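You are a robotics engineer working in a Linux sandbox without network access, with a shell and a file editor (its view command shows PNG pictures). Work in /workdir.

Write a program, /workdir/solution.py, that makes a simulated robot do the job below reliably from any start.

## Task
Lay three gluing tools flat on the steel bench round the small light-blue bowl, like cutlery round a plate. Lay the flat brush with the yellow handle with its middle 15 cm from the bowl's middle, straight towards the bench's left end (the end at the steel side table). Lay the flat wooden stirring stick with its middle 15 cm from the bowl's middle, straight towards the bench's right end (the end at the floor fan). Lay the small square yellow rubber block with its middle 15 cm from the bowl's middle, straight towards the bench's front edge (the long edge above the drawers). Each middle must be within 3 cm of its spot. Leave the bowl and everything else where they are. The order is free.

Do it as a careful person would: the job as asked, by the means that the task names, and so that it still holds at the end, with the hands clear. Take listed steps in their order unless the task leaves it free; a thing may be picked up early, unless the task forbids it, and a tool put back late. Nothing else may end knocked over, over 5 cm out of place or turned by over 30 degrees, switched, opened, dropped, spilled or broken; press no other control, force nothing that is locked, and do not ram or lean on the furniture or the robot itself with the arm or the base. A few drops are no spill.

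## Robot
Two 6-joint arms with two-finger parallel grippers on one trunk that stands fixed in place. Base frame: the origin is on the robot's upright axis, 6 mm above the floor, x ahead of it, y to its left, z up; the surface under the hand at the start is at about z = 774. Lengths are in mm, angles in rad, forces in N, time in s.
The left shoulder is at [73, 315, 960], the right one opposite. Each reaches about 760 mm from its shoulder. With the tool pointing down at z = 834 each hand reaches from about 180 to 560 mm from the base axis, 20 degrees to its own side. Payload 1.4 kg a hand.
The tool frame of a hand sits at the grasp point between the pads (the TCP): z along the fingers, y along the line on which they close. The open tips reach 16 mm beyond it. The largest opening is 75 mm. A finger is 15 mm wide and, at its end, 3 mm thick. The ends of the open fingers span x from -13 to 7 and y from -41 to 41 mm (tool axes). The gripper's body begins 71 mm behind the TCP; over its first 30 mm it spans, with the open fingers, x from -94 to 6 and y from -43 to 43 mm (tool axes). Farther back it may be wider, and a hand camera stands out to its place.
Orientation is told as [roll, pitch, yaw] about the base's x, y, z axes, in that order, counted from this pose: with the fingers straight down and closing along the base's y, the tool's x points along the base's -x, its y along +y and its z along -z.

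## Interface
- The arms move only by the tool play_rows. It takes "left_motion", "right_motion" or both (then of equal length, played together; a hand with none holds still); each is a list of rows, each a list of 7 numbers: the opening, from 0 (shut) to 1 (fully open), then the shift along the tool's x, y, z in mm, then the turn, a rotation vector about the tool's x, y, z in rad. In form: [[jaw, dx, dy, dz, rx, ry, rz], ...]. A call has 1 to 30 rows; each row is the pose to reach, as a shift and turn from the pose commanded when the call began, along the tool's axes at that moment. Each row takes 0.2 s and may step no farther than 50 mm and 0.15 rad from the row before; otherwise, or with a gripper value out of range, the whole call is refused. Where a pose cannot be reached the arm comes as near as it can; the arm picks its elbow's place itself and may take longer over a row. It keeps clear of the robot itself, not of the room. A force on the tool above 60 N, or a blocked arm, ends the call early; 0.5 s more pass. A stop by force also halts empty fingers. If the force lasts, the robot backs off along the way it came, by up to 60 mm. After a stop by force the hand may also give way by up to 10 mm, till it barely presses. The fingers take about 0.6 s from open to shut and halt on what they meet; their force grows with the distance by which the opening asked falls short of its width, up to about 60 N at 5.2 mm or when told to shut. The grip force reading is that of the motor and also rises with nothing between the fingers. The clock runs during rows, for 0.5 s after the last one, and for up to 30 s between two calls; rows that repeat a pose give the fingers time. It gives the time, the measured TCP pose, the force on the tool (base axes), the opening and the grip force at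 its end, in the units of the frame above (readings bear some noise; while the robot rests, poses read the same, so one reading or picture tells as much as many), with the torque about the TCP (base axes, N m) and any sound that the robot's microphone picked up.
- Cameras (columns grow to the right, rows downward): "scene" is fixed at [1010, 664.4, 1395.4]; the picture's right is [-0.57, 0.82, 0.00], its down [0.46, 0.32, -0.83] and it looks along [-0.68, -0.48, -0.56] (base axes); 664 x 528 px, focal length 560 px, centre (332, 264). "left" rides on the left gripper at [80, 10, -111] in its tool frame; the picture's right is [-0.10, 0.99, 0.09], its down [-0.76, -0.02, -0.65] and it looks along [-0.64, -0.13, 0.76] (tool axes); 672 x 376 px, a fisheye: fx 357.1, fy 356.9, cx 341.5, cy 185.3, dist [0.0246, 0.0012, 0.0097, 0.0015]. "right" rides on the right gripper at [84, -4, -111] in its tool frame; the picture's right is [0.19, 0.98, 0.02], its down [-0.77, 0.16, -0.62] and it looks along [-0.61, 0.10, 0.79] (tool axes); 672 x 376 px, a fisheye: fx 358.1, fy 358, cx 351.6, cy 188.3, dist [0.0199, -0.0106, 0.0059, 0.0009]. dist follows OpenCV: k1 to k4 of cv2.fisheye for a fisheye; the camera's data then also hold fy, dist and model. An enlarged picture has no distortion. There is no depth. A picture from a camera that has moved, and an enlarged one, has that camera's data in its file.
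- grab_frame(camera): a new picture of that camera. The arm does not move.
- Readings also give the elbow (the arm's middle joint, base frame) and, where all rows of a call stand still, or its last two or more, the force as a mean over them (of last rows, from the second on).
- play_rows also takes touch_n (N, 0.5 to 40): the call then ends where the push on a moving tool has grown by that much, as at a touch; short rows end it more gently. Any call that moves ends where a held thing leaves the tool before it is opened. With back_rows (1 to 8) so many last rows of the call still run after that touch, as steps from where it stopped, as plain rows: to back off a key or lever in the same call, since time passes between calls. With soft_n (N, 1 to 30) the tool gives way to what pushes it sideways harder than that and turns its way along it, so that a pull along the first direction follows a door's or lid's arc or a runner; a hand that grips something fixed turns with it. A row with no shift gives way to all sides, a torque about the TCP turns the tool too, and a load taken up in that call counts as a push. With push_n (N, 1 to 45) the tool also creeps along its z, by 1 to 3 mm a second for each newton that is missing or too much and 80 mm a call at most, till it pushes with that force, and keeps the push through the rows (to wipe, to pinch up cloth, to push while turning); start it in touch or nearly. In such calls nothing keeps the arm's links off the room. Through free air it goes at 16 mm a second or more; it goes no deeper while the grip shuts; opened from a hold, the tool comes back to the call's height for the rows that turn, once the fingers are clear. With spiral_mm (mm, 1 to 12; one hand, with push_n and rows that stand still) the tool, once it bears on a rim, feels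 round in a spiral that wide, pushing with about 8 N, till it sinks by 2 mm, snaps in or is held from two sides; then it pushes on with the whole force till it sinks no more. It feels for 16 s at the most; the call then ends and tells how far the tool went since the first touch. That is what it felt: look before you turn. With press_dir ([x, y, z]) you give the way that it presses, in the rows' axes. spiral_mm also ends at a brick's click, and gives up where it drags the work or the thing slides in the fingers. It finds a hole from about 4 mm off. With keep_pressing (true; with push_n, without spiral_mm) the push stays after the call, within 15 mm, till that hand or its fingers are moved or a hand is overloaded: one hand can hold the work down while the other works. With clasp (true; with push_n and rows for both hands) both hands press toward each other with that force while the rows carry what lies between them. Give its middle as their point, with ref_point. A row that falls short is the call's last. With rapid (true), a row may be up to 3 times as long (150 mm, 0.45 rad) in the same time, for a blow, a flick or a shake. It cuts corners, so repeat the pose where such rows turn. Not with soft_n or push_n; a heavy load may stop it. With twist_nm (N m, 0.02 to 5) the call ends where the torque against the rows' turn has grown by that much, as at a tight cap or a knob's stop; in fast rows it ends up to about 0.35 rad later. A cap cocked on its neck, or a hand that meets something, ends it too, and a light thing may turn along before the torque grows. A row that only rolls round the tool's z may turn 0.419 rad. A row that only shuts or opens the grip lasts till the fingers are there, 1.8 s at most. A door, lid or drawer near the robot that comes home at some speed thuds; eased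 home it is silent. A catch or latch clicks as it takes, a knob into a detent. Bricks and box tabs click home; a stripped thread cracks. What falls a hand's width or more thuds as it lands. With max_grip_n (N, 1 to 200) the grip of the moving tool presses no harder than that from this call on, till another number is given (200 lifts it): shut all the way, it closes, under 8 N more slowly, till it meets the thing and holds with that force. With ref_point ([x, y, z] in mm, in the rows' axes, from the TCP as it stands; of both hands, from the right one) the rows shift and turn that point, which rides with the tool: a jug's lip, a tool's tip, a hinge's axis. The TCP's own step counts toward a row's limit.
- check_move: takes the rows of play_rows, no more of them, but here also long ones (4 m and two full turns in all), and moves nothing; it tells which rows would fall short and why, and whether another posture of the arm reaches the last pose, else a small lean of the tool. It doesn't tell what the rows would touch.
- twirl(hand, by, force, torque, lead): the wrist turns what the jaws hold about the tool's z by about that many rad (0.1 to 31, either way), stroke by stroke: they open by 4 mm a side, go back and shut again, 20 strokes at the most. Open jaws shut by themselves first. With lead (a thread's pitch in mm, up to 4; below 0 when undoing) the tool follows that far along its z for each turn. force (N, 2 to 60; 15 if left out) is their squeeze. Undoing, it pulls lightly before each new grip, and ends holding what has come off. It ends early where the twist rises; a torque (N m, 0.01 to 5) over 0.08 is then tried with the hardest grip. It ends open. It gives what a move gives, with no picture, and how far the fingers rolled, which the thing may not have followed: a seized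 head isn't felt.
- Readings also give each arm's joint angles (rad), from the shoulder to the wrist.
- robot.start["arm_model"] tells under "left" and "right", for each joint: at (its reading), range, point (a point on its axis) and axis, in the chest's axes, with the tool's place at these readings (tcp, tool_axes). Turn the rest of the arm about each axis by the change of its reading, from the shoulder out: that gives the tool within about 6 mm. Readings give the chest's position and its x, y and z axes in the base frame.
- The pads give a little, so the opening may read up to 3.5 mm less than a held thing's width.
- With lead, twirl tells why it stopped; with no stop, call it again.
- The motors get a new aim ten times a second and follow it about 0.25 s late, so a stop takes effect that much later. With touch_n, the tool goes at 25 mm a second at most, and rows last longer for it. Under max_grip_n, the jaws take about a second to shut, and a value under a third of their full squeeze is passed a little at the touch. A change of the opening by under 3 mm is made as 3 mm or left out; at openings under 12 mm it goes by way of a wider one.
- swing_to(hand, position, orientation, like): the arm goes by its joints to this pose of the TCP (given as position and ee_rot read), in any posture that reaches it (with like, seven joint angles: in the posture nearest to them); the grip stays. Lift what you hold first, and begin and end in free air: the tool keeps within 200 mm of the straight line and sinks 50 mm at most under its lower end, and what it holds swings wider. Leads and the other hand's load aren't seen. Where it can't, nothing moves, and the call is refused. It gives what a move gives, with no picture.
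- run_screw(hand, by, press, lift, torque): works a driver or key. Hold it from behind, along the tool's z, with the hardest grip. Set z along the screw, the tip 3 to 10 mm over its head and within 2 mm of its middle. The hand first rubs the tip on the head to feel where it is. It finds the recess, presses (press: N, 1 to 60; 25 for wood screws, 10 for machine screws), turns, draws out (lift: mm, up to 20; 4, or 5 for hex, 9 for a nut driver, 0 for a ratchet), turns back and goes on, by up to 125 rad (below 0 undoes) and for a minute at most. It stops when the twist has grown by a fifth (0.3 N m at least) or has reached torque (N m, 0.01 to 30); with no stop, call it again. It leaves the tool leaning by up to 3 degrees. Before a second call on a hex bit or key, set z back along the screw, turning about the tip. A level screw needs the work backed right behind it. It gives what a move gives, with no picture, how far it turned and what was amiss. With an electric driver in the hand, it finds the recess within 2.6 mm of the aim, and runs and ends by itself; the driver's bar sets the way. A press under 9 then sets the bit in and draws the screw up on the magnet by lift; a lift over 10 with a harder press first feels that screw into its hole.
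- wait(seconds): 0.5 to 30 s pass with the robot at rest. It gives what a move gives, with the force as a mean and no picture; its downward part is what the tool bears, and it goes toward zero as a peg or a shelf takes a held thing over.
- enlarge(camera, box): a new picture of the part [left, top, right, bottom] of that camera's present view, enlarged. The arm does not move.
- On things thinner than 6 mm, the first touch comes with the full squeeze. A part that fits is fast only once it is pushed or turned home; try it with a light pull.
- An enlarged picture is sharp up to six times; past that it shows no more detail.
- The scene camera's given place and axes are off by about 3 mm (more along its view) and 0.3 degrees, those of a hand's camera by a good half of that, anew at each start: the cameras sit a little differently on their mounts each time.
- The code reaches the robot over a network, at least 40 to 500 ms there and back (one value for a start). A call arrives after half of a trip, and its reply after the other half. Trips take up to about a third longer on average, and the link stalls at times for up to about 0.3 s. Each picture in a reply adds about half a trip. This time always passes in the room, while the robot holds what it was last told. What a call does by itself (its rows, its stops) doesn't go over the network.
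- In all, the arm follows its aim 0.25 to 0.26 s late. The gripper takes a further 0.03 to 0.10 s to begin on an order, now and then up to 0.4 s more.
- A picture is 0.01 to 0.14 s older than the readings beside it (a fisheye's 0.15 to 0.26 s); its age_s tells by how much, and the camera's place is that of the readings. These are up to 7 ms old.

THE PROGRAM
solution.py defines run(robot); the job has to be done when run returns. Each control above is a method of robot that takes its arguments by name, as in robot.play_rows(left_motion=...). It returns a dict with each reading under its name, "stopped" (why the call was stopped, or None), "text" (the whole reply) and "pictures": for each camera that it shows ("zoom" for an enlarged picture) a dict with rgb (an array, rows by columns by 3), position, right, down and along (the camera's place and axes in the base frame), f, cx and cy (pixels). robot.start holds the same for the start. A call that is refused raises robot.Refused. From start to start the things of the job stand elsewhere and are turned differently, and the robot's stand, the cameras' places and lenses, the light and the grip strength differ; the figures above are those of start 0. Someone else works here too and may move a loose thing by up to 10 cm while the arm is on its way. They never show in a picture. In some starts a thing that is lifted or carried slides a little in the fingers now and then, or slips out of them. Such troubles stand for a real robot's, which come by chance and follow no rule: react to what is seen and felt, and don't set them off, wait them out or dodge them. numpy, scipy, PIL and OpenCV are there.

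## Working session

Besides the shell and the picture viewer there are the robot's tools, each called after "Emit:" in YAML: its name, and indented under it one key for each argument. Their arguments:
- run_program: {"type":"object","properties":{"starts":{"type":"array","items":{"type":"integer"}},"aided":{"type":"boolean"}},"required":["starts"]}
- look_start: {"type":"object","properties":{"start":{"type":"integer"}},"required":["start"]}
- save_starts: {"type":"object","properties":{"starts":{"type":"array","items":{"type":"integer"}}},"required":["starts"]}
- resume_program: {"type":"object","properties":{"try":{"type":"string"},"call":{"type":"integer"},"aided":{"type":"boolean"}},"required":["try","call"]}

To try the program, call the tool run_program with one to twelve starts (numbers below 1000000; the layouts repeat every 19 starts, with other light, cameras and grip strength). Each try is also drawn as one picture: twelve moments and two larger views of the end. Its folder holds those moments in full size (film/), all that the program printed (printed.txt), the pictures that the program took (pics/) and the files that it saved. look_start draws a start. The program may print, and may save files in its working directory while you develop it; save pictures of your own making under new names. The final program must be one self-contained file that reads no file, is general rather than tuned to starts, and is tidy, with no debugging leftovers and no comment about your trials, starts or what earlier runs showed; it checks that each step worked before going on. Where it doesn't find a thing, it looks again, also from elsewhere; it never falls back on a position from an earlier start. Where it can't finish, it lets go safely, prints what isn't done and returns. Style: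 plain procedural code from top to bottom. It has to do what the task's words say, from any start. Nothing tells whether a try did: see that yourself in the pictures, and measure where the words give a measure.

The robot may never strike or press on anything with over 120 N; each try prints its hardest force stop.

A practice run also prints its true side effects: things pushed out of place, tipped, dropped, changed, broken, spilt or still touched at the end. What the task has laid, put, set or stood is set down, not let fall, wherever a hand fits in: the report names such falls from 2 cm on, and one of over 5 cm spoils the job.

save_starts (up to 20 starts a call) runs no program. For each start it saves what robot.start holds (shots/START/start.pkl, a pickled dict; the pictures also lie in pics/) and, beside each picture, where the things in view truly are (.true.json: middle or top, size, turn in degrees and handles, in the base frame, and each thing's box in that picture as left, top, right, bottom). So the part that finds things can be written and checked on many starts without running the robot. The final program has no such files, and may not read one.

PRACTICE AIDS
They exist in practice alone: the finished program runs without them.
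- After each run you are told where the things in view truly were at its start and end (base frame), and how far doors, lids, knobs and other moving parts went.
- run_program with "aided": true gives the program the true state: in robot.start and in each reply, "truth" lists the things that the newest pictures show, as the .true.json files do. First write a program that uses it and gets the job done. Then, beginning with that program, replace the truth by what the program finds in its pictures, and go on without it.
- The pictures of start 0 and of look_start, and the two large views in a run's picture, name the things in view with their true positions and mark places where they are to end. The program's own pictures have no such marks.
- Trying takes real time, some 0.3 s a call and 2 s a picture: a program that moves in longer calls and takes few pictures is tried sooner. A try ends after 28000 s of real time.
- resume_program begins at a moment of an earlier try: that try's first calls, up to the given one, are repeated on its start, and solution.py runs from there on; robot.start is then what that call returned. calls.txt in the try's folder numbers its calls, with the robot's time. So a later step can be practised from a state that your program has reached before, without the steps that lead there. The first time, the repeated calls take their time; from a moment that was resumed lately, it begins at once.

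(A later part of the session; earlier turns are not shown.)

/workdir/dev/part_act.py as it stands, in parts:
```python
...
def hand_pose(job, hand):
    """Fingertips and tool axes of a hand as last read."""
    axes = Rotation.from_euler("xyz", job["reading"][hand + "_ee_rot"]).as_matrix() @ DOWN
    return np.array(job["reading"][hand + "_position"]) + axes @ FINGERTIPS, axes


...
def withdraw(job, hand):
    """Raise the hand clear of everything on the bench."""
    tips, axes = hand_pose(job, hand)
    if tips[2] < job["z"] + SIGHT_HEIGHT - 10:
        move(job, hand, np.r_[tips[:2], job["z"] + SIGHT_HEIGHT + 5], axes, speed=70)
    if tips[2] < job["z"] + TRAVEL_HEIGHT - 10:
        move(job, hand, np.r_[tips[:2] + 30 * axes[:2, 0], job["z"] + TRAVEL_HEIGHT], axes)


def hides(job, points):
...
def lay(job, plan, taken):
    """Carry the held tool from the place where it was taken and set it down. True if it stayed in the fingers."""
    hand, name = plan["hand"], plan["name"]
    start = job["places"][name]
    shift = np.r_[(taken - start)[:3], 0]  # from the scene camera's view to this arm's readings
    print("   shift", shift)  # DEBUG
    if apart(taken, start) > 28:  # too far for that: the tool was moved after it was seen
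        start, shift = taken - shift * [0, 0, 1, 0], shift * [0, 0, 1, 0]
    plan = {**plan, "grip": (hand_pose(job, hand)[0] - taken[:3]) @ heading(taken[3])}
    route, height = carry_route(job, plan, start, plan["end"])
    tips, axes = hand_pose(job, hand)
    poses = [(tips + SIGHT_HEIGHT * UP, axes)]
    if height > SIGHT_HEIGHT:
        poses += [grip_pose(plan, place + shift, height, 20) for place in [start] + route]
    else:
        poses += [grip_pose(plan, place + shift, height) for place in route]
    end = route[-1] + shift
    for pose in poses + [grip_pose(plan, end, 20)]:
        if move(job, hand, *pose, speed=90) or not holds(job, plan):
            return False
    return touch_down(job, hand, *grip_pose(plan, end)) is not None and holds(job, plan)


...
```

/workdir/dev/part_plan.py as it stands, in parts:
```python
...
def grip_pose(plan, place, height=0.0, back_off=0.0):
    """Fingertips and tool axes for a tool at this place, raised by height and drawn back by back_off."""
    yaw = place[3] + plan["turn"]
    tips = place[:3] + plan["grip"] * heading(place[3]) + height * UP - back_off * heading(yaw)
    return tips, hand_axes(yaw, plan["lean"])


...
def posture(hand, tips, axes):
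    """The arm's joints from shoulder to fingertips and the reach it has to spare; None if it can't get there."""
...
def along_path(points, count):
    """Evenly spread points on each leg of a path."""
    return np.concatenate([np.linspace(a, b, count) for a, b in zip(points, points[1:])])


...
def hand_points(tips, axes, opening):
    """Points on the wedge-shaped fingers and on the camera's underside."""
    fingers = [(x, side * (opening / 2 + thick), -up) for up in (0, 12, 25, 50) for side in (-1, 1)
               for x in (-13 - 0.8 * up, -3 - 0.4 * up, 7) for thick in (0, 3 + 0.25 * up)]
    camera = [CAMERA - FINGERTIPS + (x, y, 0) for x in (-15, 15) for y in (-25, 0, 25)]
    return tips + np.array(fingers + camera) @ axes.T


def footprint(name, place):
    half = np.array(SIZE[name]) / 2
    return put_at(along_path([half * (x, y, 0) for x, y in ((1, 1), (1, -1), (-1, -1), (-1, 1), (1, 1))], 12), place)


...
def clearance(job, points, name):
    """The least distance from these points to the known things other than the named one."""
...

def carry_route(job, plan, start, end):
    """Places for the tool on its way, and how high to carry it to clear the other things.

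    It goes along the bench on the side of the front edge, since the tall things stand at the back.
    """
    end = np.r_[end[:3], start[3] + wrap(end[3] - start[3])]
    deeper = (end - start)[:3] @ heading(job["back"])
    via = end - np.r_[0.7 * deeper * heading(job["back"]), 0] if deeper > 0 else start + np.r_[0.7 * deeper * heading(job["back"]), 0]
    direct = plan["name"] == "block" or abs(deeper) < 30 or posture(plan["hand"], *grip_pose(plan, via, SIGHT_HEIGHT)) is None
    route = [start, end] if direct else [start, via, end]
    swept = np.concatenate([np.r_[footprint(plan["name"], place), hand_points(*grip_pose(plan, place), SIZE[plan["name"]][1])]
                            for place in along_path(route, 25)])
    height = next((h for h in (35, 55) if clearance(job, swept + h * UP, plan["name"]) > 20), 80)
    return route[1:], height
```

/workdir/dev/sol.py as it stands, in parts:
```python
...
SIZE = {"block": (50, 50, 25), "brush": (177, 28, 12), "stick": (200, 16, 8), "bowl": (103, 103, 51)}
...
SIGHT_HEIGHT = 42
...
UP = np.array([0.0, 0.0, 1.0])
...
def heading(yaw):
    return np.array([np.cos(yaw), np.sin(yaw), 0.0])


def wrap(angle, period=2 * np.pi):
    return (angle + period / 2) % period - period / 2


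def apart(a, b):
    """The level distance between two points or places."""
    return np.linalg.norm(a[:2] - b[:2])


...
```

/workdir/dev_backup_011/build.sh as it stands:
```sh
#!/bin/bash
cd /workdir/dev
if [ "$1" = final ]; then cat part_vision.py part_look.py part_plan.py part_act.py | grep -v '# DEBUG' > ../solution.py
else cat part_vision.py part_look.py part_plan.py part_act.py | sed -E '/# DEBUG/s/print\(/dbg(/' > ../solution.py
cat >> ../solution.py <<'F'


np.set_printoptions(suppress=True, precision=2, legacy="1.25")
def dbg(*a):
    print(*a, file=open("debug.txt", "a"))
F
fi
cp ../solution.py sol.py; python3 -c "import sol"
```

```bash
cd /workdir; for s in 42 156; do echo == $s; awk '/plan.*brush/{c++} c==1' runs/018_start$s/debug.txt | grep -v -E "near|bowl" | cut -c1-230 | head -46; done; grep -c RESEAT runs/018*/debug.txt; grep -h -B6 "left the tool" runs/01*/debug.txt | grep -E "shift|left the tool|^ +[0-9]|--" | cut -c1-150
```

```text
== 42
   plan {'name': 'brush', 'hand': 'left', 'turn': 0, 'lean': 0.31, 'grip': -48, 'slack': 15, 'end': array([525.71, 217.8 , 782.6 ,   0.06]), 'cost': 3.55}
   check every row is in reach
       87.3 left [259.2 479.8 882.4] [-0.009, -0.309, -0.067] [-0.9, -4.3, -0.7] 74.9  []
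       89.8 left [298.9 483.6 829.9] [0.007, -0.337, -0.07] [-1.5, 1.0, 3.1] 74.9  []
   aim [ 0.62 10.95  0.1 ]
       93.1 left [297.8 491.3 821. ] [-0.002, -0.302, -0.156] [-4.3, -4.3, -0.2] 74.9  []
   aim [0.79 3.99 0.  ]
       97.1 left [298.8 497.7 785.4] [0.001, -0.311, -0.154] [-1.0, -3.5, 3.0] 74.9  []
       97.9 left [299.1 498.2 780.5] [0.001, -0.311, -0.154] [1.4, -0.4, 1.7] 74.9  []
       98.7 left [299.4 498.  779.1] [0.001, -0.311, -0.154] [-0.8, -0.2, 5.3] 74.9  []
       99.5 left [299.2 498.2 778.4] [-0.002, -0.314, -0.15] [-1.8, -1.7, 9.8] 74.9  []
       100.3 left [299.3 498.1 779.2] [-0.002, -0.314, -0.15] [0.5, -0.7, 3.7] 74.9  []
   aim [4.6  4.88 0.  ]
       108.9 left [298.6 492.9 779.2] [-0.033, -0.326, -0.134] [1.1, 2.5, 0.8] 50.7  []
       110.3 left [299.3 497.4 779.4] [-0.012, -0.323, -0.14] [-0.2, 1.0, 2.4] 74.6  []
       111.1 left [299.4 497.4 779.5] [-0.01, -0.323, -0.143] [1.3, 0.3, 0.1] 74.6  []
       111.9 left [298.9 496.9 779.4] [-0.014, -0.321, -0.143] [0.2, 0.3, 0.3] 74.6  []
       112.7 left [297.3 495.8 779.5] [-0.019, -0.316, -0.141] [0.3, 0.5, -1.2] 74.6  []
       113.7 left [296.5 495.6 780.8] [-0.016, -0.312, -0.145] [2.6, 4.3, -1.7] 74.6  []
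       114.5 left [296.9 496.1 783.1] [-0.012, -0.314, -0.147] [1.1, 1.6, -2.6] 74.6  []
       117.3 left [296.  496.1 783.4] [-0.009, -0.311, -0.148] [0.6, 0.0, -0.1] 22.9  []
RESEAT 3
       118.8 left [296.  496.4 783.5] [-0.009, -0.311, -0.148] [1.7, 1.0, -1.5] 29.9  []
       119.8 left [299.3 498.  783.1] [0.004, -0.317, -0.154] [-1.6, -1.0, 2.1] 29.9  []
       120.6 left [299.3 498.6 782.2] [0.004, -0.317, -0.154] [-1.7, -1.0, 4.1] 29.6  []
       121.4 left [299.3 498.6 781.7] [0.004, -0.317, -0.154] [-3.8, -2.0, 9.9] 29.6  []
       122.2 left [299.4 498.2 782.7] [0.004, -0.316, -0.154] [-1.6, -0.3, 1.4] 29.9  []
       123.6 left [299.7 498.7 782.6] [0.005, -0.317, -0.155] [-1.6, -0.6, 0.5] 23.1  []
   shift [ 0.56 10.72 -4.22  0.  ]
       124.8 left [296.9 496.3 818.4] [-0.009, -0.308, -0.148] [0.0, 0.7, -3.7] 23.1  []
       126.8 left [308.7 465.3 821.3] [-0.004, -0.312, -0.132] [0.2, -0.4, 1.2] 0.0 stopped in row 4 (left hand): the held thing left the tool; the commanded pose is now the  ['heard: thud, thud']
       128.4 left [308.6 465.4 821.3] [-0.004, -0.312, -0.131] [0.0, 0.4, 0.5] 55.9  []
       129.6 left [278.5 467.2 877.7] [-0.011, -0.297, -0.126] [1.3, -0.2, -4.2] 55.9  []
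       132.1 left [259.3 467.5 971. ] [-0.007, -0.119, 0.688] [-0.9, -1.2, -0.8] 74.9  []
   survey scene block [384.59  56.12 781.39   0.12]
   match brush 0.536 [ 394.91 -296.53  781.39    5.76] [ 0.52  0.37 -0.07] False
   survey scene brush None
   survey scene stick [ 365.5  -283.66  781.39    2.62]
       135.0 left [258.9 466.7 967.9] [-0.002, -0.1, 0.705] [-5.0, -2.6, -2.7] 74.9  []
       136.0 right [ 304.2 -210.8  965.6] [-0.002, -0.089, 0.345] [1.9, 0.7, 0.8] 74.9  []
   match brush 0.545 [ 396.06 -297.47  781.39    5.76] [ 0.5   0.35 -0.08] False
   survey scene brush None
       138.9 left [280.7 439.4 966.6] [-0.004, -0.34, 0.565] [2.2, 2.5, 1.8] 74.9  []
   survey scene brush None
   survey left brush None
       143.5 left [258.9 466.1 965.7] [0.004, -0.11, 0.691] [-1.9, -2.7, -3.2] 74.9  []
== 156
   plan {'name': 'brush', 'hand': 'left', 'turn': 0, 'lean': 0.31, 'grip': -48, 'slack': 15, 'end': array([533.27, 219.83, 781.28,   0.06]), 'cost': 3.52}
   check every row is in reach
       53.8 left [265.5 482.6 880.2] [-0.009, -0.297, -0.073] [-2.8, -4.5, -0.4] 74.6  []
       56.7 left [306.5 485.7 827.7] [0.007, -0.335, -0.082] [-1.3, 0.9, 1.8] 74.6  []
   aim [ 1.94 11.07  0.08]
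       60.1 left [303.8 495.  820.5] [0.004, -0.311, -0.152] [-1.6, -2.9, 0.5] 74.6  []
   aim [0.32 2.29 0.  ]
       64.7 left [306.6 499.3 783.9] [0.004, -0.309, -0.15] [-0.4, -0.6, 2.4] 74.6  []
       65.6 left [305.9 498.8 779.1] [0.002, -0.307, -0.15] [0.7, 0.0, 2.4] 74.6  []
       66.5 left [305.8 498.9 778.6] [0.002, -0.307, -0.15] [-0.7, -1.0, 6.6] 74.6  []
       67.5 left [305.7 498.8 778.6] [0.002, -0.309, -0.15] [-2.3, -0.4, 10.5] 74.6  []
       68.3 left [305.9 498.8 779.1] [0.002, -0.309, -0.15] [1.4, -0.1, 3.0] 74.6  []
   aim [8.03 3.34 0.  ]
       77.6 left [305.6 493.2 778.8] [-0.032, -0.321, -0.134] [2.0, 2.7, 0.8] 49.3  []
       79.1 left [306.5 499.3 779.2] [-0.006, -0.325, -0.145] [0.8, 1.8, 1.1] 74.9  []
       80.0 left [306.5 499.3 779.3] [-0.006, -0.325, -0.145] [1.0, 1.6, 1.4] 74.9  []
       80.9 left [306.  498.4 779.4] [-0.009, -0.321, -0.145] [1.0, 1.2, -1.0] 74.9  []
       81.8 left [304.6 497.2 779.5] [-0.014, -0.318, -0.143] [2.8, 2.6, -2.8] 74.9  []
       82.8 left [303.1 496.  779.4] [-0.021, -0.312, -0.142] [0.3, 0.1, -2.3] 74.9  []
       83.8 left [302.7 495.2 781.2] [-0.023, -0.311, -0.141] [0.9, 2.5, -3.7] 74.9  []
       84.7 left [302.1 494.7 783.1] [-0.023, -0.311, -0.141] [0.4, 0.7, -2.7] 74.9  []
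       87.6 left [301.7 495.2 783.7] [-0.019, -0.302, -0.143] [-0.4, 0.0, 0.0] 23.0  []
RESEAT 3
       89.1 left [301.7 495.2 783.7] [-0.019, -0.302, -0.143] [-0.3, 0.0, -1.2] 30.1  []
       90.2 left [306.5 500.1 784.1] [0.003, -0.316, -0.15] [-2.1, -0.5, 0.6] 30.1  []
       91.1 left [307.4 500.3 782.2] [0.005, -0.318, -0.15] [-3.6, -2.7, 4.5] 30.1  []
       92.0 left [307.3 500.4 781.8] [0.005, -0.318, -0.15] [-3.1, -1.6, 7.5] 30.1  []
       92.9 left [307.1 500.5 782.7] [0.005, -0.316, -0.15] [-1.1, -0.1, 0.2] 30.1  []
       95.0 left [307.3 501.1 782.8] [0.011, -0.314, -0.152] [-1.0, 0.8, -0.4] 23.0  []
   shift [-3.84 10.94 -2.72  0.  ]
       96.3 left [304.9 499.6 820.7] [-0.004, -0.306, -0.145] [-0.7, -0.6, -3.1] 23.0  []
       101.0 left [374.4 222.5 816.2] [0.012, -0.324, 0.051] [-3.0, 1.4, -0.5] 22.7  []
       103.5 left [490.6 228.8 815.3] [0.003, -0.326, 0.071] [-8.1, 1.5, -0.8] 22.7  []
       104.6 left [492.7 227.6 801.7] [0.004, -0.318, 0.068] [0.6, -0.6, 1.7] 22.7  []
       106.3 left [494.6 227.  781.5] [-0.007, -0.321, 0.059] [2.5, -1.1, 4.6] 22.7  []
       107.2 left [494.5 226.7 781.1] [-0.007, -0.321, 0.059] [2.4, -1.8, 7.1] 22.7  []
       108.1 left [494.7 226.9 780.6] [-0.007, -0.321, 0.059] [4.7, -1.4, 8.6] 22.7  []
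       109.0 left [494.6 227.  781.6] [-0.009, -0.321, 0.059] [6.8, -1.5, 3.0] 22.7  []
       110.6 left [493.8 229.5 781.7] [0.002, -0.318, 0.057] [1.3, 0.3, 2.9] 55.7  []
       112.3 left [486.7 231.1 811.6] [0.009, -0.288, 0.056] [-0.1, 0.3, -1.5] 55.7  []
       113.7 left [468.5 228.8 884.2] [-0.005, -0.319, 0.058] [4.9, -0.2, -0.6] 55.7  []
       115.8 left [321.7 298.4 969.1] [-0.002, -0.115, 0.003] [3.8, -2.1, 0.8] 74.9  []
   survey scene block [390.48  68.45 779.92   0.16]
   match brush 0.945 [535.53 235.2  779.92   0.11] [ 0.14 -0.13 -1.28] False
   match brush 0.683 [475.45 228.05 779.92   3.26] [ 0.14 -0.13 -1.28] False
   survey scene brush [535.53 235.2  779.92   0.11]
runs/018_start12/debug.txt:1
runs/018_start156/debug.txt:1
runs/018_start23/debug.txt:1
runs/018_start42/debug.txt:1
       137.9 right [ 408.2 -417.3  775.1] [0.002, -0.321, -0.304] [-2.2, 1.3, 8.9] 47.7  []
       138.9 right [ 408.2 -417.   775.7] [0.002, -0.321, -0.304] [0.9, -0.9, 2.7] 47.7  []
       143.1 right [ 408.2 -417.2  775.7] [0.0, -0.321, -0.304] [-0.9, -0.1, 1.1] 15.0  []
       145.0 right [ 403.2 -415.2  810. ] [0.0, -0.3, -0.304] [-1.2, 0.5, -0.1] 0.1 stopped in row 3 (right hand): the held thing left the tool; the c
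--
       65.8 left [456.3 278.7 786.3] [0.004, -0.319, 0.281] [-1.7, 0.0, 2.6] 22.4  []
       67.1 left [451.4 278.5 815.5] [0.009, -0.293, 0.277] [-0.4, -0.1, -3.1] 22.3  []
       69.0 left [460.1 196.8 829.1] [-0.007, -0.323, 0.092] [-0.6, -0.1, -0.6] 0.0 stopped in row 6 (left hand): the held thing left the tool; the co
--
       104.2 right [ 161.9 -722.8  793.8] [-0.007, -0.325, -0.979] [0.3, -0.3, 4.3] 49.4  []
       105.1 right [ 161.7 -722.8  793.3] [-0.007, -0.325, -0.979] [0.6, 0.2, 7.7] 49.4  []
       106.1 right [ 161.9 -721.6  794.7] [-0.005, -0.321, -0.979] [-0.4, 2.0, -1.5] 49.4  []
       109.9 right [ 162.1 -721.7  794.6] [-0.004, -0.321, -0.981] [0.3, -1.7, -0.7] 15.3  []
       112.0 right [ 160.6 -717.3  829. ] [0.005, -0.302, -0.981] [0.1, 1.2, -0.5] 0.0 stopped in row 3 (right hand): the held thing left the tool; th
--
       136.1 right [ 156.8 -716.6  793.7] [-0.004, -0.321, -0.967] [-0.1, 1.8, 6.4] 47.5  []
       136.9 right [ 156.8 -716.6  794.4] [-0.004, -0.321, -0.967] [0.6, 0.3, 2.3] 47.5  []
       141.1 right [ 156.5 -717.   794.1] [-0.007, -0.323, -0.967] [0.6, 2.8, 0.6] 15.2  []
       142.8 right [ 154.8 -711.4  823.9] [0.005, -0.295, -0.972] [1.3, 0.3, -2.8] 15.0  []
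       145.6 right [ 249.8 -657.5  830.4] [0.0, -0.316, -0.822] [-0.3, -1.3, 0.0] 0.0 stopped in row 8 (right hand): the held thing left the tool; the
--
       71.9 left [385.7 317.6 775.7] [0.0, -0.321, 0.497] [0.1, 0.5, -0.2] 22.9  []
       73.8 left [381.7 317.4 812.1] [0.007, -0.302, 0.494] [0.3, -0.7, 0.6] 0.0 stopped in row 3 (left hand): the held thing left the tool; the comma
--
       99.8 left [382.  313.6 775.8] [-0.002, -0.328, 0.518] [-1.0, 0.4, 0.8] 23.3  []
       102.4 left [377.5 313.4 811. ] [0.005, -0.309, 0.516] [-0.7, 0.3, -0.2] 0.0 stopped in row 3 (left hand): the held thing left the tool; the com
--
       57.7 left [229.7 694.3 790.7] [0.0, -0.319, 1.19] [0.3, 0.9, 2.2] 22.4  []
   shift [-9.57 19.78  2.1   0.  ]
       59.0 left [228.4 687.8 819.5] [0.005, -0.288, 1.187] [1.9, 3.5, -2.9] 22.4  []
       61.4 left [289.8 650.9 826.3] [0.01, -0.305, 0.866] [-1.2, 0.7, 0.0] 0.0 stopped in row 6 (left hand): the held thing left the tool; the comman
--
       195.9 left [303.1 623.2 788.5] [-0.002, -0.325, 0.735] [-1.2, -2.4, 1.7] 22.6  []
   shift [-4.62 10.68 -0.1   0.  ]
       198.5 left [299.  618.5 819. ] [-0.01, -0.295, 0.74] [1.1, 0.0, 1.0] 0.0 stopped in row 3 (left hand): the held thing left the tool; the comman
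--
       154.1 right [ 369.8 -262.8  778.6] [-0.004, -0.316, -0.321] [-1.3, -0.5, 2.8] 15.2  []
   shift [-1.17 -4.92 -0.59  0.  ]
       156.0 right [ 363.9 -263.2  812.5] [-0.014, -0.296, -0.316] [0.0, -0.9, 0.3] 0.0 stopped in row 3 (right hand): the held thing left the tool; t
--
       120.6 left [299.3 498.6 782.2] [0.004, -0.317, -0.154] [-1.7, -1.0, 4.1] 29.6  []
       121.4 left [299.3 498.6 781.7] [0.004, -0.317, -0.154] [-3.8, -2.0, 9.9] 29.6  []
       122.2 left [299.4 498.2 782.7] [0.004, -0.316, -0.154] [-1.6, -0.3, 1.4] 29.9  []
       123.6 left [299.7 498.7 782.6] [0.005, -0.317, -0.155] [-1.6, -0.6, 0.5] 23.1  []
   shift [ 0.56 10.72 -4.22  0.  ]
       124.8 left [296.9 496.3 818.4] [-0.009, -0.308, -0.148] [0.0, 0.7, -3.7] 23.1  []
       126.8 left [308.7 465.3 821.3] [-0.004, -0.312, -0.132] [0.2, -0.4, 1.2] 0.0 stopped in row 4 (left hand): the held thing left the tool; the co
```

View /workdir/runs/018_start42/film.png

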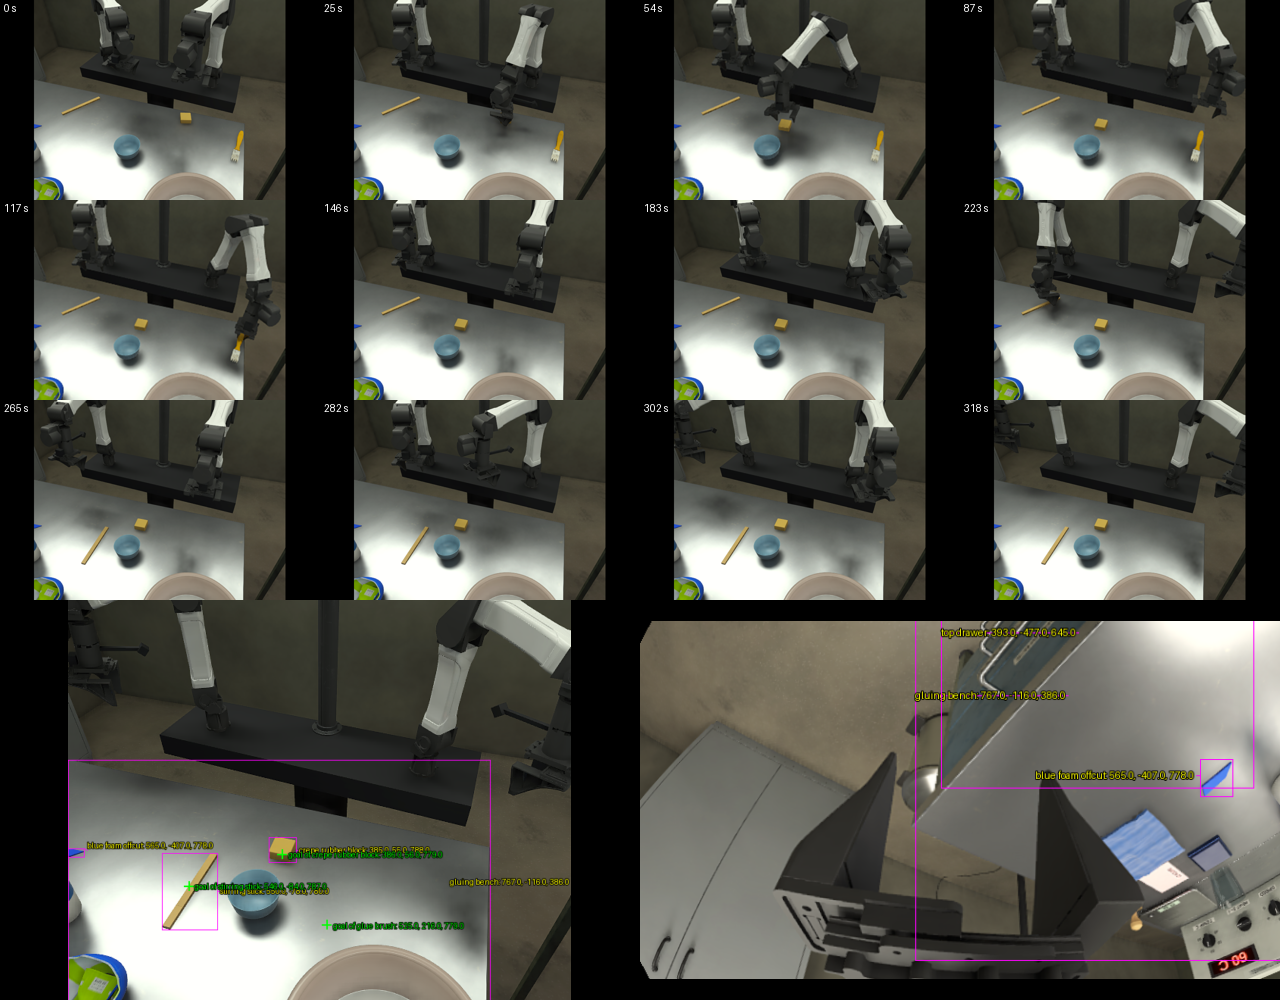

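```bash
cd /workdir; for f in $(grep -l "left the tool" runs/01*/debug.txt); do echo == $f; grep -E "left the tool|^STATE" $f | grep -B1 -A1 "left the tool" | cut -c1-260; done
```

```text
== runs/011_start1/debug.txt
STATE 778.7277113801938 {'bowl': [544.13, 25.25, 778.73, 1.97], 'block': [381.94, 14.13, 778.73, 0.24], 'brush': [523.44, 167.07, 778.73, 0.08], 'stick': [460.76, -424.65, 778.73, 2.97]} {'block': 13.6, 'brush': 9.2, 'stick': 316.4} []
       145.0 right [ 403.2 -415.2  810. ] [0.0, -0.3, -0.304] [-1.2, 0.5, -0.1] 0.1 stopped in row 3 (right hand): the held thing left the tool; the commanded pose is now the []
STATE 775.1173043341365 {'bowl': [541.78, 28.07, 775.12, 2.04], 'block': [378.38, 16.86, 775.12, 0.24], 'brush': [518.82, 171.03, 775.12, 0.08], 'stick': [450.74, -421.46, 775.12, 2.97]} {'block': 14.7, 'brush': 10.0, 'stick': 318.5} []
== runs/011_start15/debug.txt
STATE 790.300719992656 {'bowl': [494.41, -29.2, 790.3, 0.93], 'block': [346.05, -23.31, 790.3, 1.53], 'brush': [498.57, 290.16, 790.3, 0.34], 'stick': [358.29, -402.68, 790.3, 2.74]} {'block': 5.2, 'brush': 169.9, 'stick': 256.5} []
       69.0 left [460.1 196.8 829.1] [-0.007, -0.323, 0.092] [-0.6, -0.1, -0.6] 0.0 stopped in row 6 (left hand): the held thing left the tool; the commanded pose is now the  []
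STATE 788.5964712995576 {'bowl': [493.71, -30.76, 788.6, 0.74], 'block': [343.69, -25.85, 788.6, 1.53], 'brush': [492.4, 241.18, 788.6, 0.26], 'stick': [357.78, -407.23, 788.6, 2.75]} {'block': 6.1, 'brush': 123.0, 'stick': 259.0} []
== runs/011_start6/debug.txt
STATE 790.20794071867 {'bowl': [496.9, -614.98, 790.21, 0.59], 'block': [396.08, -510.52, 790.21, 0.7], 'brush': [607.36, -505.83, 790.21, 5.46], 'stick': [201.07, -758.77, 790.21, 2.09]} {'block': 6.7, 'brush': 6.1, 'stick': 194.7} []
       112.0 right [ 160.6 -717.3  829. ] [0.005, -0.302, -0.981] [0.1, 1.2, -0.5] 0.0 stopped in row 3 (right hand): the held thing left the tool; the commanded pose is now the []
STATE 791.261413647064 {'bowl': [496.18, -614.66, 791.26, 0.77], 'block': [395.08, -511.12, 791.26, 0.71], 'brush': [606.52, -506.37, 791.26, 5.47], 'stick': [195.76, -753.63, 791.26, 2.11]} {'block': 6.5, 'brush': 5.8, 'stick': 198.4} []
       145.6 right [ 249.8 -657.5  830.4] [0.0, -0.316, -0.822] [-0.3, -1.3, 0.0] 0.0 stopped in row 8 (right hand): the held thing left the tool; the commanded pose is now the []
STATE 792.2996867509975 {'bowl': [495.09, -615.03, 792.3, 0.64], 'block': [393.85, -511.62, 792.3, 0.7], 'brush': [604.83, -506.49, 792.3, 5.47], 'stick': [256.93, -707.93, 792.3, 2.16]} {'block': 6.4, 'brush': 5.3, 'stick': 134.4} []
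== runs/012_start113/debug.txt
STATE 774.8280153139592 {'bowl': [568.84, 99.62, 774.83, 1.2], 'block': [413.78, 86.05, 774.83, 0.09], 'brush': [411.73, 341.13, 774.83, 0.5], 'stick': [427.52, -155.85, 774.83, 3.05]} {'block': 6.5, 'brush': 173.5, 'stick': 184.6} []
       73.8 left [381.7 317.4 812.1] [0.007, -0.302, 0.494] [0.3, -0.7, 0.6] 0.0 stopped in row 3 (left hand): the held thing left the tool; the commanded pose is now the  []
STATE 774.9277687612157 {'bowl': [568.8, 99.75, 774.93, 1.17], 'block': [413.17, 85.77, 774.93, 0.09], 'brush': [404.3, 336.73, 774.93, 0.52], 'stick': [427.51, -156.37, 774.93, 3.05]} {'block': 7.2, 'brush': 177.5, 'stick': 184.9} []
       102.4 left [377.5 313.4 811. ] [0.005, -0.309, 0.516] [-0.7, 0.3, -0.2] 0.0 stopped in row 3 (left hand): the held thing left the tool; the commanded pose is now the  []
STATE 775.0275222084722 {'bowl': [568.87, 99.7, 775.03, 1.18], 'block': [413.3, 85.71, 775.03, 0.09], 'brush': [427.02, 289.9, 775.03, 0.64], 'stick': [427.56, -156.33, 775.03, 3.05]} {'block': 7.2, 'brush': 138.0, 'stick': 184.9} []
== runs/013_start1014/debug.txt
STATE 788.1122409045636 {'bowl': [515.6, 572.71, 788.11, 2.13], 'block': [393.15, 474.36, 788.11, 0.71], 'brush': [253.75, 709.48, 788.11, 1.17], 'stick': [629.45, 107.79, 788.11, 0.6]} {'block': 9.4, 'brush': 165.0, 'stick': 352.2} []
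       61.4 left [289.8 650.9 826.3] [0.01, -0.305, 0.866] [-1.2, 0.7, 0.0] 0.0 stopped in row 6 (left hand): the held thing left the tool; the commanded pose is now the  []
STATE 789.1598193272513 {'bowl': [515.96, 571.44, 789.16, 2.12], 'block': [393.92, 472.41, 789.16, 0.67], 'brush': [287.89, 675.69, 789.16, 1.11], 'stick': [635.02, 111.24, 789.16, 0.6]} {'block': 9.0, 'brush': 129.8, 'stick': 347.8} []
== runs/015_start45/debug.txt
STATE 788.0774046876206 {'bowl': [516.5, 585.6, 788.08, 1.27], 'block': [399.98, 494.24, 788.08, 0.71], 'brush': [337.85, 640.2, 788.08, 0.73], 'stick': [632.18, 119.95, 788.08, 0.6]} {'block': 7.3, 'brush': 99.9, 'stick': 352.5} []
       198.5 left [299.  618.5 819. ] [-0.01, -0.295, 0.74] [1.1, 0.0, 1.0] 0.0 stopped in row 3 (left hand): the held thing left the tool; the commanded pose is now the  []
STATE 788.0298718020128 {'bowl': [516.49, 585.51, 788.03, 0.99], 'block': [399.82, 494.18, 788.03, 0.72], 'brush': [331.34, 633.39, 788.03, 0.73], 'stick': [631.38, 119.39, 788.03, 0.6]} {'block': 7.4, 'brush': 109.1, 'stick': 353.0} []
== runs/016_start12/debug.txt
STATE 778.882681312952 {'bowl': [607.78, -20.22, 778.88, 0.62], 'block': [461.77, -0.14, 778.88, -0.08], 'brush': [624.23, 126.91, 778.88, 6.17], 'stick': [410.97, -269.91, 778.88, 2.8]} {'block': 5.7, 'brush': 2.3, 'stick': 207.4} []
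       156.0 right [ 363.9 -263.2  812.5] [-0.014, -0.296, -0.316] [0.0, -0.9, 0.3] 0.0 stopped in row 3 (right hand): the held thing left the tool; the commanded pose is now the []
STATE 778.5874557616495 {'bowl': [607.36, -20.15, 778.59, 2.39], 'block': [461.61, 0.05, 778.59, -0.05], 'brush': [624.68, 126.98, 778.59, 6.17], 'stick': [402.49, -272.68, 778.59, 2.79]} {'block': 5.9, 'brush': 2.8, 'stick': 215.8} []
== runs/018_start42/debug.txt
STATE 782.6026233375982 {'bowl': [535.13, 68.09, 782.6, 0.96], 'block': [385.64, 56.85, 782.6, 0.14], 'brush': [340.91, 476.14, 782.6, 6.22], 'stick': [366.57, -281.87, 782.6, 2.62]} {'block': 1.8, 'brush': 317.6, 'stick': 267.9} []
       126.8 left [308.7 465.3 821.3] [-0.004, -0.312, -0.132] [0.2, -0.4, 1.2] 0.0 stopped in row 4 (left hand): the held thing left the tool; the commanded pose is now the  ['heard: thud, thud']
STATE 781.3929829889921 {'bowl': [534.31, 67.53, 781.39, 1.01], 'block': [384.59, 56.12, 781.39, 0.12], 'brush': [340.91, 476.14, 782.6, 6.22], 'stick': [365.5, -283.66, 781.39, 2.62]} {'block': 2.0, 'brush': 317.6, 'stick': 269.0} ['brush']
```

```bash
cd /workdir/dev && python3 - <<'E'
def sub(f,a,b):
    s=open(f).read(); assert s.count(a)==1,(f,a,s.count(a)); open(f,'w').write(s.replace(a,b))
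s=open('part_plan.py').read()
a=s.index('def carry_route')
s=s[:a]+'''def carry_route(job, plan, start, end):
    """Places for the tool on its way, and how high to carry it to clear the other things.

    It goes along the bench on the side of the front edge, since the tall things
    stand at the back. Where its way is free, it sets off as it rises, so as not to
    hang over an edge that it lay near.
    """
    end = np.r_[end[:3], start[3] + wrap(end[3] - start[3])]
    deeper = (end - start)[:3] @ heading(job["back"])
    leg = np.r_[0.7 * deeper * heading(job["back"]), 0]
    via = end - leg if deeper > 0 else start + leg
    direct = plan["name"] == "block" or abs(deeper) < 30 or posture(plan["hand"], *grip_pose(plan, via, SIGHT_HEIGHT)) is None
    route = [start, end] if direct else [start, via, end]
    swept = np.concatenate([np.r_[footprint(plan["name"], place), hand_points(*grip_pose(plan, place), SIZE[plan["name"]][1])]
                            for place in along_path(route, 25)])
    height = next((h for h in (35, 55) if clearance(job, swept + h * UP, plan["name"]) > 20), 80)
    if height < SIGHT_HEIGHT:
        route[0] = start + (route[1] - start) * 40 / max(apart(start, route[1]), 120)
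    return route, height
'''
open('part_plan.py','w').write(s)
sub('part_act.py','''    tips, axes = hand_pose(job, hand)
    poses = [(tips + SIGHT_HEIGHT * UP, axes)]
    if height > SIGHT_HEIGHT:
        poses += [grip_pose(plan, place + shift, height, 20) for place in [start] + route]
    else:
        poses += [grip_pose(plan, place + shift, height) for place in route]
''','''    if height > SIGHT_HEIGHT:
        poses = [(tips + SIGHT_HEIGHT * UP, axes)] + [grip_pose(plan, place + shift, height, 20) for place in route]
    else:
        poses = [grip_pose(plan, place + shift, height) for place in route]
''')
sub('part_act.py','''    plan = {**plan, "grip": (hand_pose(job, hand)[0] - taken[:3]) @ heading(taken[3])}
''','''    tips, axes = hand_pose(job, hand)
    plan = {**plan, "grip": (tips - taken[:3]) @ heading(taken[3])}
''')
E
./build.sh; cat tsurvey.py
```

```text
from data import *
import sol,sys,time
from sol import *
sol.dbg=lambda *a:None
from multiprocessing import Pool
cv2.setNumThreads(1)
class Fake:
    def __init__(s,d): s.start=d; s.n=0
    def grab_frame(s,camera): return {'pictures':{camera:dict(s.start['pictures'][camera])}}
    def enlarge(s,camera,box):
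        s.n+=1
        p=s.start['pictures'][camera]; l,t,r,b=box; k=664/(r-l)
        im=cv2.warpAffine(p['rgb'],np.array([[k,0,-l*k+(k-1)/2],[0,k,-t*k+(k-1)/2]]),(664,528),flags=cv2.INTER_CUBIC)
        return {'pictures':{'zoom':{**p,'rgb':im,'f':p['f']*k,'cx':(p['cx']-l)*k,'cy':(p['cy']-t)*k}}}
def one(s):
    d,T=load(s); R=Fake(d); t0=time.process_time()
    job={'robot':R,'z':780,'back':None,'edge':None,'places':{},'laid':dict.fromkeys(TOOLS,0)}
    miss=survey(job,'scene',('bowl',)+TOOLS)
    e={n:round(apart(job['places'][n],np.array(T[n]['centre']))) for n in job['places'] if n in T}
    y=np.degrees(wrap(job['places']['brush'][3]-np.radians(T['brush']['yaw']))) if 'brush' in job['places'] else 0
    return s,miss,e,round(y),R.n,round(time.process_time()-t0,1)
if __name__=='__main__':
    R=Pool(2).map(one,[int(a) for a in sys.argv[1:]] or starts())
    for r in R:
        if r[1] or max(r[2].values())>24 or abs(r[3])>10 or r[4]>4: print(r)
    print(len(R),np.mean([r[4] for r in R]),np.max([r[5] for r in R]))
```

Emit:
run_program:
  starts: [3002,3003,3004,3005,3006,3007,3008,3009,3010,3011,3012,3013]
  aided: false

```text
start 3002: the program ran to its end; ended at 133 s after 94 calls; force stops 0; side effects: none; picture: runs/019_start3002/film.png
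truly, at the start (base frame, mm): glue brush middle [520.0, 412.0, 780.0], turned -7.0 degrees; gluing bench middle [813.0, -203.0, 384.0], turned -91.0 degrees; stirring stick middle [480.0, -243.0, 778.0], turned -6.0 degrees; crepe rubber block middle [422.0, 274.0, 786.0], turned -51.0 degrees; open upper on the side table middle [478.0, 691.0, 794.0]; small blue bowl middle [570.0, 104.0, 799.0], turned -91.0 degrees
truly, at the end (base frame, mm): glue brush middle [580.0, 248.0, 780.0], turned -2.0 degrees; gluing bench middle [813.0, -203.0, 384.0], turned -91.0 degrees; stirring stick middle [573.0, -46.0, 778.0], turned 0.0 degrees; crepe rubber block middle [421.0, 109.0, 786.0], turned -93.0 degrees; small blue bowl middle [570.0, 104.0, 799.0], turned -91.0 degrees; screw cap middle [656.0, -379.0, 977.0], turned 14.0 degrees; bottle of glue middle [656.0, -379.0, 878.0], turned 14.0 degrees; blue foam offcut middle [586.0, -476.0, 776.0]
truly, parts that move: top drawer slides from 0 (shut) to 360 (open) mm: 0 at the start, 0 to 0 on the way, 0 at the end; middle drawer slides from 0 (shut) to 360 (open) mm: 0 at the start, 0 to 0 on the way, 0 at the end
Done: the block lies 3 mm from its spot.
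Done: the brush lies 7 mm from its spot.
Done: the stick lies 3 mm from its spot.

start 3003: the program ran to its end; ended at 191 s after 135 calls; force stops 0; side effects: none; picture: runs/019_start3003/film.png
truly, at the start (base frame, mm): glue brush middle [380.0, 462.0, 781.0], turned 24.0 degrees; gluing bench middle [826.0, -121.0, 385.0], turned -84.0 degrees; stirring stick middle [463.0, -427.0, 779.0], turned -10.0 degrees; crepe rubber block middle [296.0, 229.0, 788.0], turned 103.0 degrees; small blue bowl middle [540.0, 30.0, 801.0], turned -84.0 degrees
truly, at the end (base frame, mm): glue brush middle [536.0, 168.0, 781.0], turned 7.0 degrees; gluing bench middle [826.0, -121.0, 385.0], turned -84.0 degrees; stirring stick middle [563.0, -116.0, 779.0], turned 13.0 degrees; crepe rubber block middle [396.0, 16.0, 788.0], turned 13.0 degrees; small blue bowl middle [540.0, 30.0, 801.0], turned -84.0 degrees; blue foam offcut middle [634.0, -420.0, 778.0]
truly, parts that move: top drawer slides from 0 (shut) to 360 (open) mm: 0 at the start, 0 to 0 on the way, 0 at the end; middle drawer slides from 0 (shut) to 360 (open) mm: 0 at the start, 0 to 0 on the way, 0 at the end
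Done: the block lies 1 mm from its spot.
Done: the brush lies 12 mm from its spot.
Done: the stick lies 4 mm from its spot.

start 3004: the program ran to its end; ended at 117 s after 90 calls; force stops 0; side effects: none; picture: runs/019_start3004/film.png
truly, at the start (base frame, mm): glue brush middle [304.0, 336.0, 779.0], turned 10.0 degrees; gluing bench middle [816.0, -60.0, 383.0], turned -83.0 degrees; stirring stick middle [385.0, -264.0, 777.0], turned 3.0 degrees; crepe rubber block middle [392.0, 278.0, 786.0], turned 89.0 degrees; small blue bowl middle [540.0, 168.0, 798.0], turned -83.0 degrees
truly, at the end (base frame, mm): glue brush middle [529.0, 316.0, 779.0], turned 6.0 degrees; gluing bench middle [816.0, -60.0, 383.0], turned -83.0 degrees; stirring stick middle [564.0, 28.0, 777.0], turned 7.0 degrees; crepe rubber block middle [392.0, 151.0, 786.0], turned 95.0 degrees; small blue bowl middle [540.0, 168.0, 798.0], turned -83.0 degrees
truly, parts that move: top drawer slides from 0 (shut) to 360 (open) mm: 0 at the start, 0 to 0 on the way, 0 at the end; middle drawer slides from 0 (shut) to 360 (open) mm: 0 at the start, 0 to 0 on the way, 0 at the end
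Done: the block lies 2 mm from its spot.
Done: the brush lies 5 mm from its spot.
Done: the stick lies 9 mm from its spot.

start 3005: the program ran to its end; ended at 162 s after 95 calls; force stops 0; side effects: none; picture: runs/019_start3005/film.png
truly, at the start (base frame, mm): glue brush middle [550.0, 401.0, 785.0], turned 23.0 degrees; gluing bench middle [826.0, -147.0, 389.0], turned -88.0 degrees; stirring stick middle [390.0, -116.0, 783.0], turned -34.0 degrees; crepe rubber block middle [437.0, 257.0, 791.0], turned 119.0 degrees; open upper on the side table middle [445.0, 728.0, 799.0]; small blue bowl middle [588.0, 104.0, 804.0], turned -88.0 degrees
truly, at the end (base frame, mm): glue brush middle [581.0, 259.0, 785.0], turned 2.0 degrees; gluing bench middle [826.0, -147.0, 389.0], turned -88.0 degrees; stirring stick middle [598.0, -47.0, 783.0], turned 4.0 degrees; crepe rubber block middle [442.0, 105.0, 791.0], turned 91.0 degrees; small blue bowl middle [588.0, 104.0, 804.0], turned -88.0 degrees; blue foam offcut middle [614.0, -432.0, 781.0]; screw cap middle [730.0, -325.0, 982.0], turned -59.0 degrees
Done: the block lies 12 mm from its spot.
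Done: the brush lies 5 mm from its spot.
Done: the stick lies 4 mm from its spot.

start 3006: the program ran to its end; ended at 222 s after 146 calls; force stops 0; side effects: none; picture: runs/019_start3006/film.png
truly, at the start (base frame, mm): glue brush middle [341.0, 479.0, 782.0], turned -5.0 degrees; gluing bench middle [767.0, -116.0, 386.0], turned -86.0 degrees; stirring stick middle [367.0, -288.0, 780.0], turned -30.0 degrees; crepe rubber block middle [270.0, 231.0, 788.0], turned 110.0 degrees; small blue bowl middle [536.0, 66.0, 801.0], turned -86.0 degrees; screw cap middle [695.0, -285.0, 979.0], turned 27.0 degrees; bottle of glue middle [695.0, -285.0, 880.0], turned 27.0 degrees; blue foam offcut middle [565.0, -407.0, 778.0]
truly, at the end (base frame, mm): glue brush middle [529.0, 214.0, 782.0], turned 7.0 degrees; gluing bench middle [767.0, -116.0, 386.0], turned -86.0 degrees; stirring stick middle [552.0, -78.0, 780.0], turned 5.0 degrees; crepe rubber block middle [388.0, 54.0, 788.0], turned -175.0 degrees; small blue bowl middle [536.0, 66.0, 801.0], turned -86.0 degrees; blue foam offcut middle [565.0, -407.0, 778.0]; screw cap middle [695.0, -285.0, 979.0], turned 27.0 degrees; bottle of glue middle [695.0, -285.0, 880.0], turned 27.0 degrees; top drawer middle [393.0, -477.0, 645.0], slid to 0.0 (shut 0.0, open 360.0)
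truly, parts that move: top drawer slides from 0 (shut) to 360 (open) mm: 0 at the start, 0 to 0 on the way, 0 at the end; middle drawer slides from 0 (shut) to 360 (open) mm: 0 at the start, 0 to 0 on the way, 0 at the end
Done: the block lies 2 mm from its spot.
Done: the brush lies 3 mm from its spot.
Done: the stick lies 7 mm from its spot.

start 3007: the program ran to its end; ended at 183 s after 147 calls; force stops 0; side effects: none; picture: runs/019_start3007/film.png
truly, at the start (base frame, mm): glue brush middle [374.0, 413.0, 781.0], turned 34.0 degrees; gluing bench middle [843.0, -80.0, 385.0], turned -84.0 degrees; stirring stick middle [477.0, -294.0, 779.0], turned -16.0 degrees; crepe rubber block middle [314.0, 135.0, 788.0], turned -9.0 degrees; small blue bowl middle [542.0, 72.0, 800.0], turned -84.0 degrees
truly, at the end (base frame, mm): glue brush middle [534.0, 208.0, 781.0], turned 6.0 degrees; gluing bench middle [843.0, -80.0, 385.0], turned -84.0 degrees; stirring stick middle [563.0, -73.0, 779.0], turned 3.0 degrees; crepe rubber block middle [393.0, 65.0, 788.0], turned -88.0 degrees; small blue bowl middle [542.0, 72.0, 800.0], turned -84.0 degrees; screw cap middle [729.0, -294.0, 979.0], turned -65.0 degrees; blue foam offcut middle [653.0, -380.0, 777.0]
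truly, parts that move: top drawer slides from 0 (shut) to 360 (open) mm: 0 at the start, 0 to 0 on the way, 0 at the end; middle drawer slides from 0 (shut) to 360 (open) mm: 0 at the start, 0 to 0 on the way, 0 at the end
The brush didn't get to its spot in the fingers.
The stick didn't get to its spot in the fingers.
Done: the block lies 13 mm from its spot.
Done: the brush lies 11 mm from its spot.
Done: the stick lies 5 mm from its spot.

start 3008: the program ran to its end; ended at 143 s after 93 calls; force stops 0; side effects: none; picture: runs/019_start3008/film.png
truly, at the start (base frame, mm): glue brush middle [617.0, -359.0, 793.0], turned -49.0 degrees; gluing bench middle [462.0, -969.0, 397.0], turned -134.0 degrees; stirring stick middle [198.0, -755.0, 791.0], turned -60.0 degrees; crepe rubber block middle [434.0, -302.0, 799.0], turned 119.0 degrees; small blue bowl middle [493.0, -609.0, 812.0], turned -134.0 degrees
truly, at the end (base frame, mm): glue brush middle [610.0, -499.0, 793.0], turned -49.0 degrees; gluing bench middle [462.0, -969.0, 397.0], turned -134.0 degrees; stirring stick middle [390.0, -720.0, 791.0], turned -48.0 degrees; crepe rubber block middle [395.0, -503.0, 799.0], turned 42.0 degrees; small blue bowl middle [493.0, -609.0, 812.0], turned -134.0 degrees
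truly, parts that move: top drawer slides from 0 (shut) to 360 (open) mm: 0 at the start, 0 to 0 on the way, 0 at the end
Done: the block lies 8 mm from its spot.
Done: the brush lies 8 mm from its spot.
Done: the stick lies 3 mm from its spot.

start 3009: the program ran to its end; ended at 130 s after 99 calls; force stops 0; side effects: none; picture: runs/019_start3009/film.png
truly, at the start (base frame, mm): glue brush middle [247.0, 719.0, 789.0], turned 68.0 degrees; gluing bench middle [883.0, 516.0, 393.0], turned -49.0 degrees; stirring stick middle [628.0, 112.0, 787.0], turned 34.0 degrees; crepe rubber block middle [267.0, 610.0, 796.0], turned 75.0 degrees; open upper on the side table middle [38.0, 959.0, 804.0]
truly, at the end (base frame, mm): glue brush middle [407.0, 699.0, 789.0], turned 42.0 degrees; gluing bench middle [883.0, 516.0, 393.0], turned -49.0 degrees; stirring stick middle [614.0, 460.0, 787.0], turned 41.0 degrees; crepe rubber block middle [392.0, 485.0, 796.0], turned 131.0 degrees; small blue bowl middle [510.0, 582.0, 808.0], turned -49.0 degrees
truly, parts that move: top drawer slides from 0 (shut) to 360 (open) mm: 0 at the start, 0 to 0 on the way, 0 at the end; middle drawer slides from 0 (shut) to 360 (open) mm: 0 at the start, 0 to 0 on the way, 0 at the end
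Done: the block lies 5 mm from its spot.
Done: the brush lies 6 mm from its spot.
Done: the stick lies 9 mm from its spot.

start 3010: the program ran to its end; ended at 124 s after 98 calls; force stops 0; side effects: none; picture: runs/019_start3010/film.png
truly, at the start (base frame, mm): glue brush middle [619.0, 398.0, 790.0], turned -7.0 degrees; gluing bench middle [975.0, -186.0, 394.0], turned -96.0 degrees; stirring stick middle [524.0, -281.0, 788.0], turned -15.0 degrees; crepe rubber block middle [592.0, 119.0, 796.0], turned -21.0 degrees
truly, at the end (base frame, mm): glue brush middle [779.0, 175.0, 790.0], turned -7.0 degrees; gluing bench middle [975.0, -186.0, 394.0], turned -96.0 degrees; stirring stick middle [746.0, -120.0, 788.0], turned 7.0 degrees; crepe rubber block middle [606.0, 40.0, 796.0], turned -7.0 degrees
truly, parts that move: top drawer slides from 0 (shut) to 360 (open) mm: 0 at the start, 0 to 0 on the way, 0 at the end; middle drawer slides from 0 (shut) to 360 (open) mm: 0 at the start, 0 to 0 on the way, 0 at the end
Done: the block lies 4 mm from its spot.
Done: the brush lies 4 mm from its spot.
Done: the stick lies 5 mm from its spot.

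start 3011: the program ran to its end; ended at 147 s after 117 calls; force stops 0; side effects: none; picture: runs/019_start3011/film.png
truly, at the start (base frame, mm): glue brush middle [205.0, 700.0, 788.0], turned 73.0 degrees; gluing bench middle [860.0, 606.0, 392.0], turned -41.0 degrees; stirring stick middle [584.0, 362.0, 786.0], turned 24.0 degrees; crepe rubber block middle [264.0, 623.0, 795.0], turned 85.0 degrees; open upper on the side table middle [-42.0, 916.0, 803.0]; small blue bowl middle [496.0, 626.0, 808.0], turned -41.0 degrees
truly, at the end (base frame, mm): glue brush middle [381.0, 723.0, 788.0], turned 49.0 degrees; gluing bench middle [860.0, 606.0, 392.0], turned -41.0 degrees; stirring stick middle [614.0, 530.0, 786.0], turned 51.0 degrees; crepe rubber block middle [399.0, 516.0, 795.0], turned 51.0 degrees; small blue bowl middle [496.0, 626.0, 808.0], turned -41.0 degrees
truly, parts that move: top drawer slides from 0 (shut) to 360 (open) mm: 0 at the start, 0 to 0 on the way, 0 at the end
Done: the block lies 4 mm from its spot.
Done: the brush lies 1 mm from its spot.
Done: the stick lies 4 mm from its spot.

start 3012: the program ran to its end; ended at 141 s after 101 calls; force stops 0; side effects: none; picture: runs/019_start3012/film.png
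truly, at the start (base frame, mm): glue brush middle [537.0, 370.0, 777.0], turned -2.0 degrees; gluing bench middle [826.0, -205.0, 381.0], turned -89.0 degrees; stirring stick middle [474.0, -310.0, 775.0], turned -38.0 degrees; crepe rubber block middle [332.0, 309.0, 783.0], turned 81.0 degrees; small blue bowl middle [554.0, 91.0, 796.0], turned -89.0 degrees; open upper on the side table middle [467.0, 679.0, 791.0]
truly, at the end (base frame, mm): glue brush middle [562.0, 238.0, 777.0], turned 1.0 degrees; gluing bench middle [826.0, -205.0, 381.0], turned -89.0 degrees; stirring stick middle [556.0, -50.0, 775.0], turned -2.0 degrees; crepe rubber block middle [405.0, 92.0, 783.0], turned 94.0 degrees; small blue bowl middle [554.0, 91.0, 796.0], turned -89.0 degrees; open upper on the side table middle [467.0, 679.0, 791.0]
truly, parts that move: top drawer slides from 0 (shut) to 360 (open) mm: 0 at the start, 0 to 0 on the way, 0 at the end
Done: the block lies 2 mm from its spot.
Done: the brush lies 4 mm from its spot.
Done: the stick lies 9 mm from its spot.

start 3013: the program ran to its end; ended at 144 s after 92 calls; force stops 0; side effects: none; picture: runs/019_start3013/film.png
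truly, at the start (base frame, mm): glue brush middle [431.0, 264.0, 795.0], turned 15.0 degrees; gluing bench middle [813.0, -152.0, 399.0], turned -85.0 degrees; stirring stick middle [492.0, -165.0, 793.0], turned 2.0 degrees; crepe rubber block middle [291.0, 218.0, 802.0], turned 131.0 degrees; open upper on the side table middle [388.0, 703.0, 810.0]; small blue bowl middle [568.0, 100.0, 815.0], turned -85.0 degrees
truly, at the end (base frame, mm): glue brush middle [556.0, 247.0, 795.0], turned 5.0 degrees; gluing bench middle [813.0, -152.0, 399.0], turned -85.0 degrees; stirring stick middle [587.0, -49.0, 793.0], turned 6.0 degrees; crepe rubber block middle [424.0, 88.0, 802.0], turned 95.0 degrees; small blue bowl middle [568.0, 100.0, 815.0], turned -85.0 degrees; blue foam offcut middle [616.0, -447.0, 791.0]; screw cap middle [737.0, -295.0, 993.0], turned -77.0 degrees
truly, parts that move: top drawer slides from 0 (shut) to 360 (open) mm: 0 at the start, 0 to 0 on the way, 0 at the end
Done: the block lies 5 mm from its spot.
Done: the brush lies 3 mm from its spot.
Done: the stick lies 1 mm from its spot.
```

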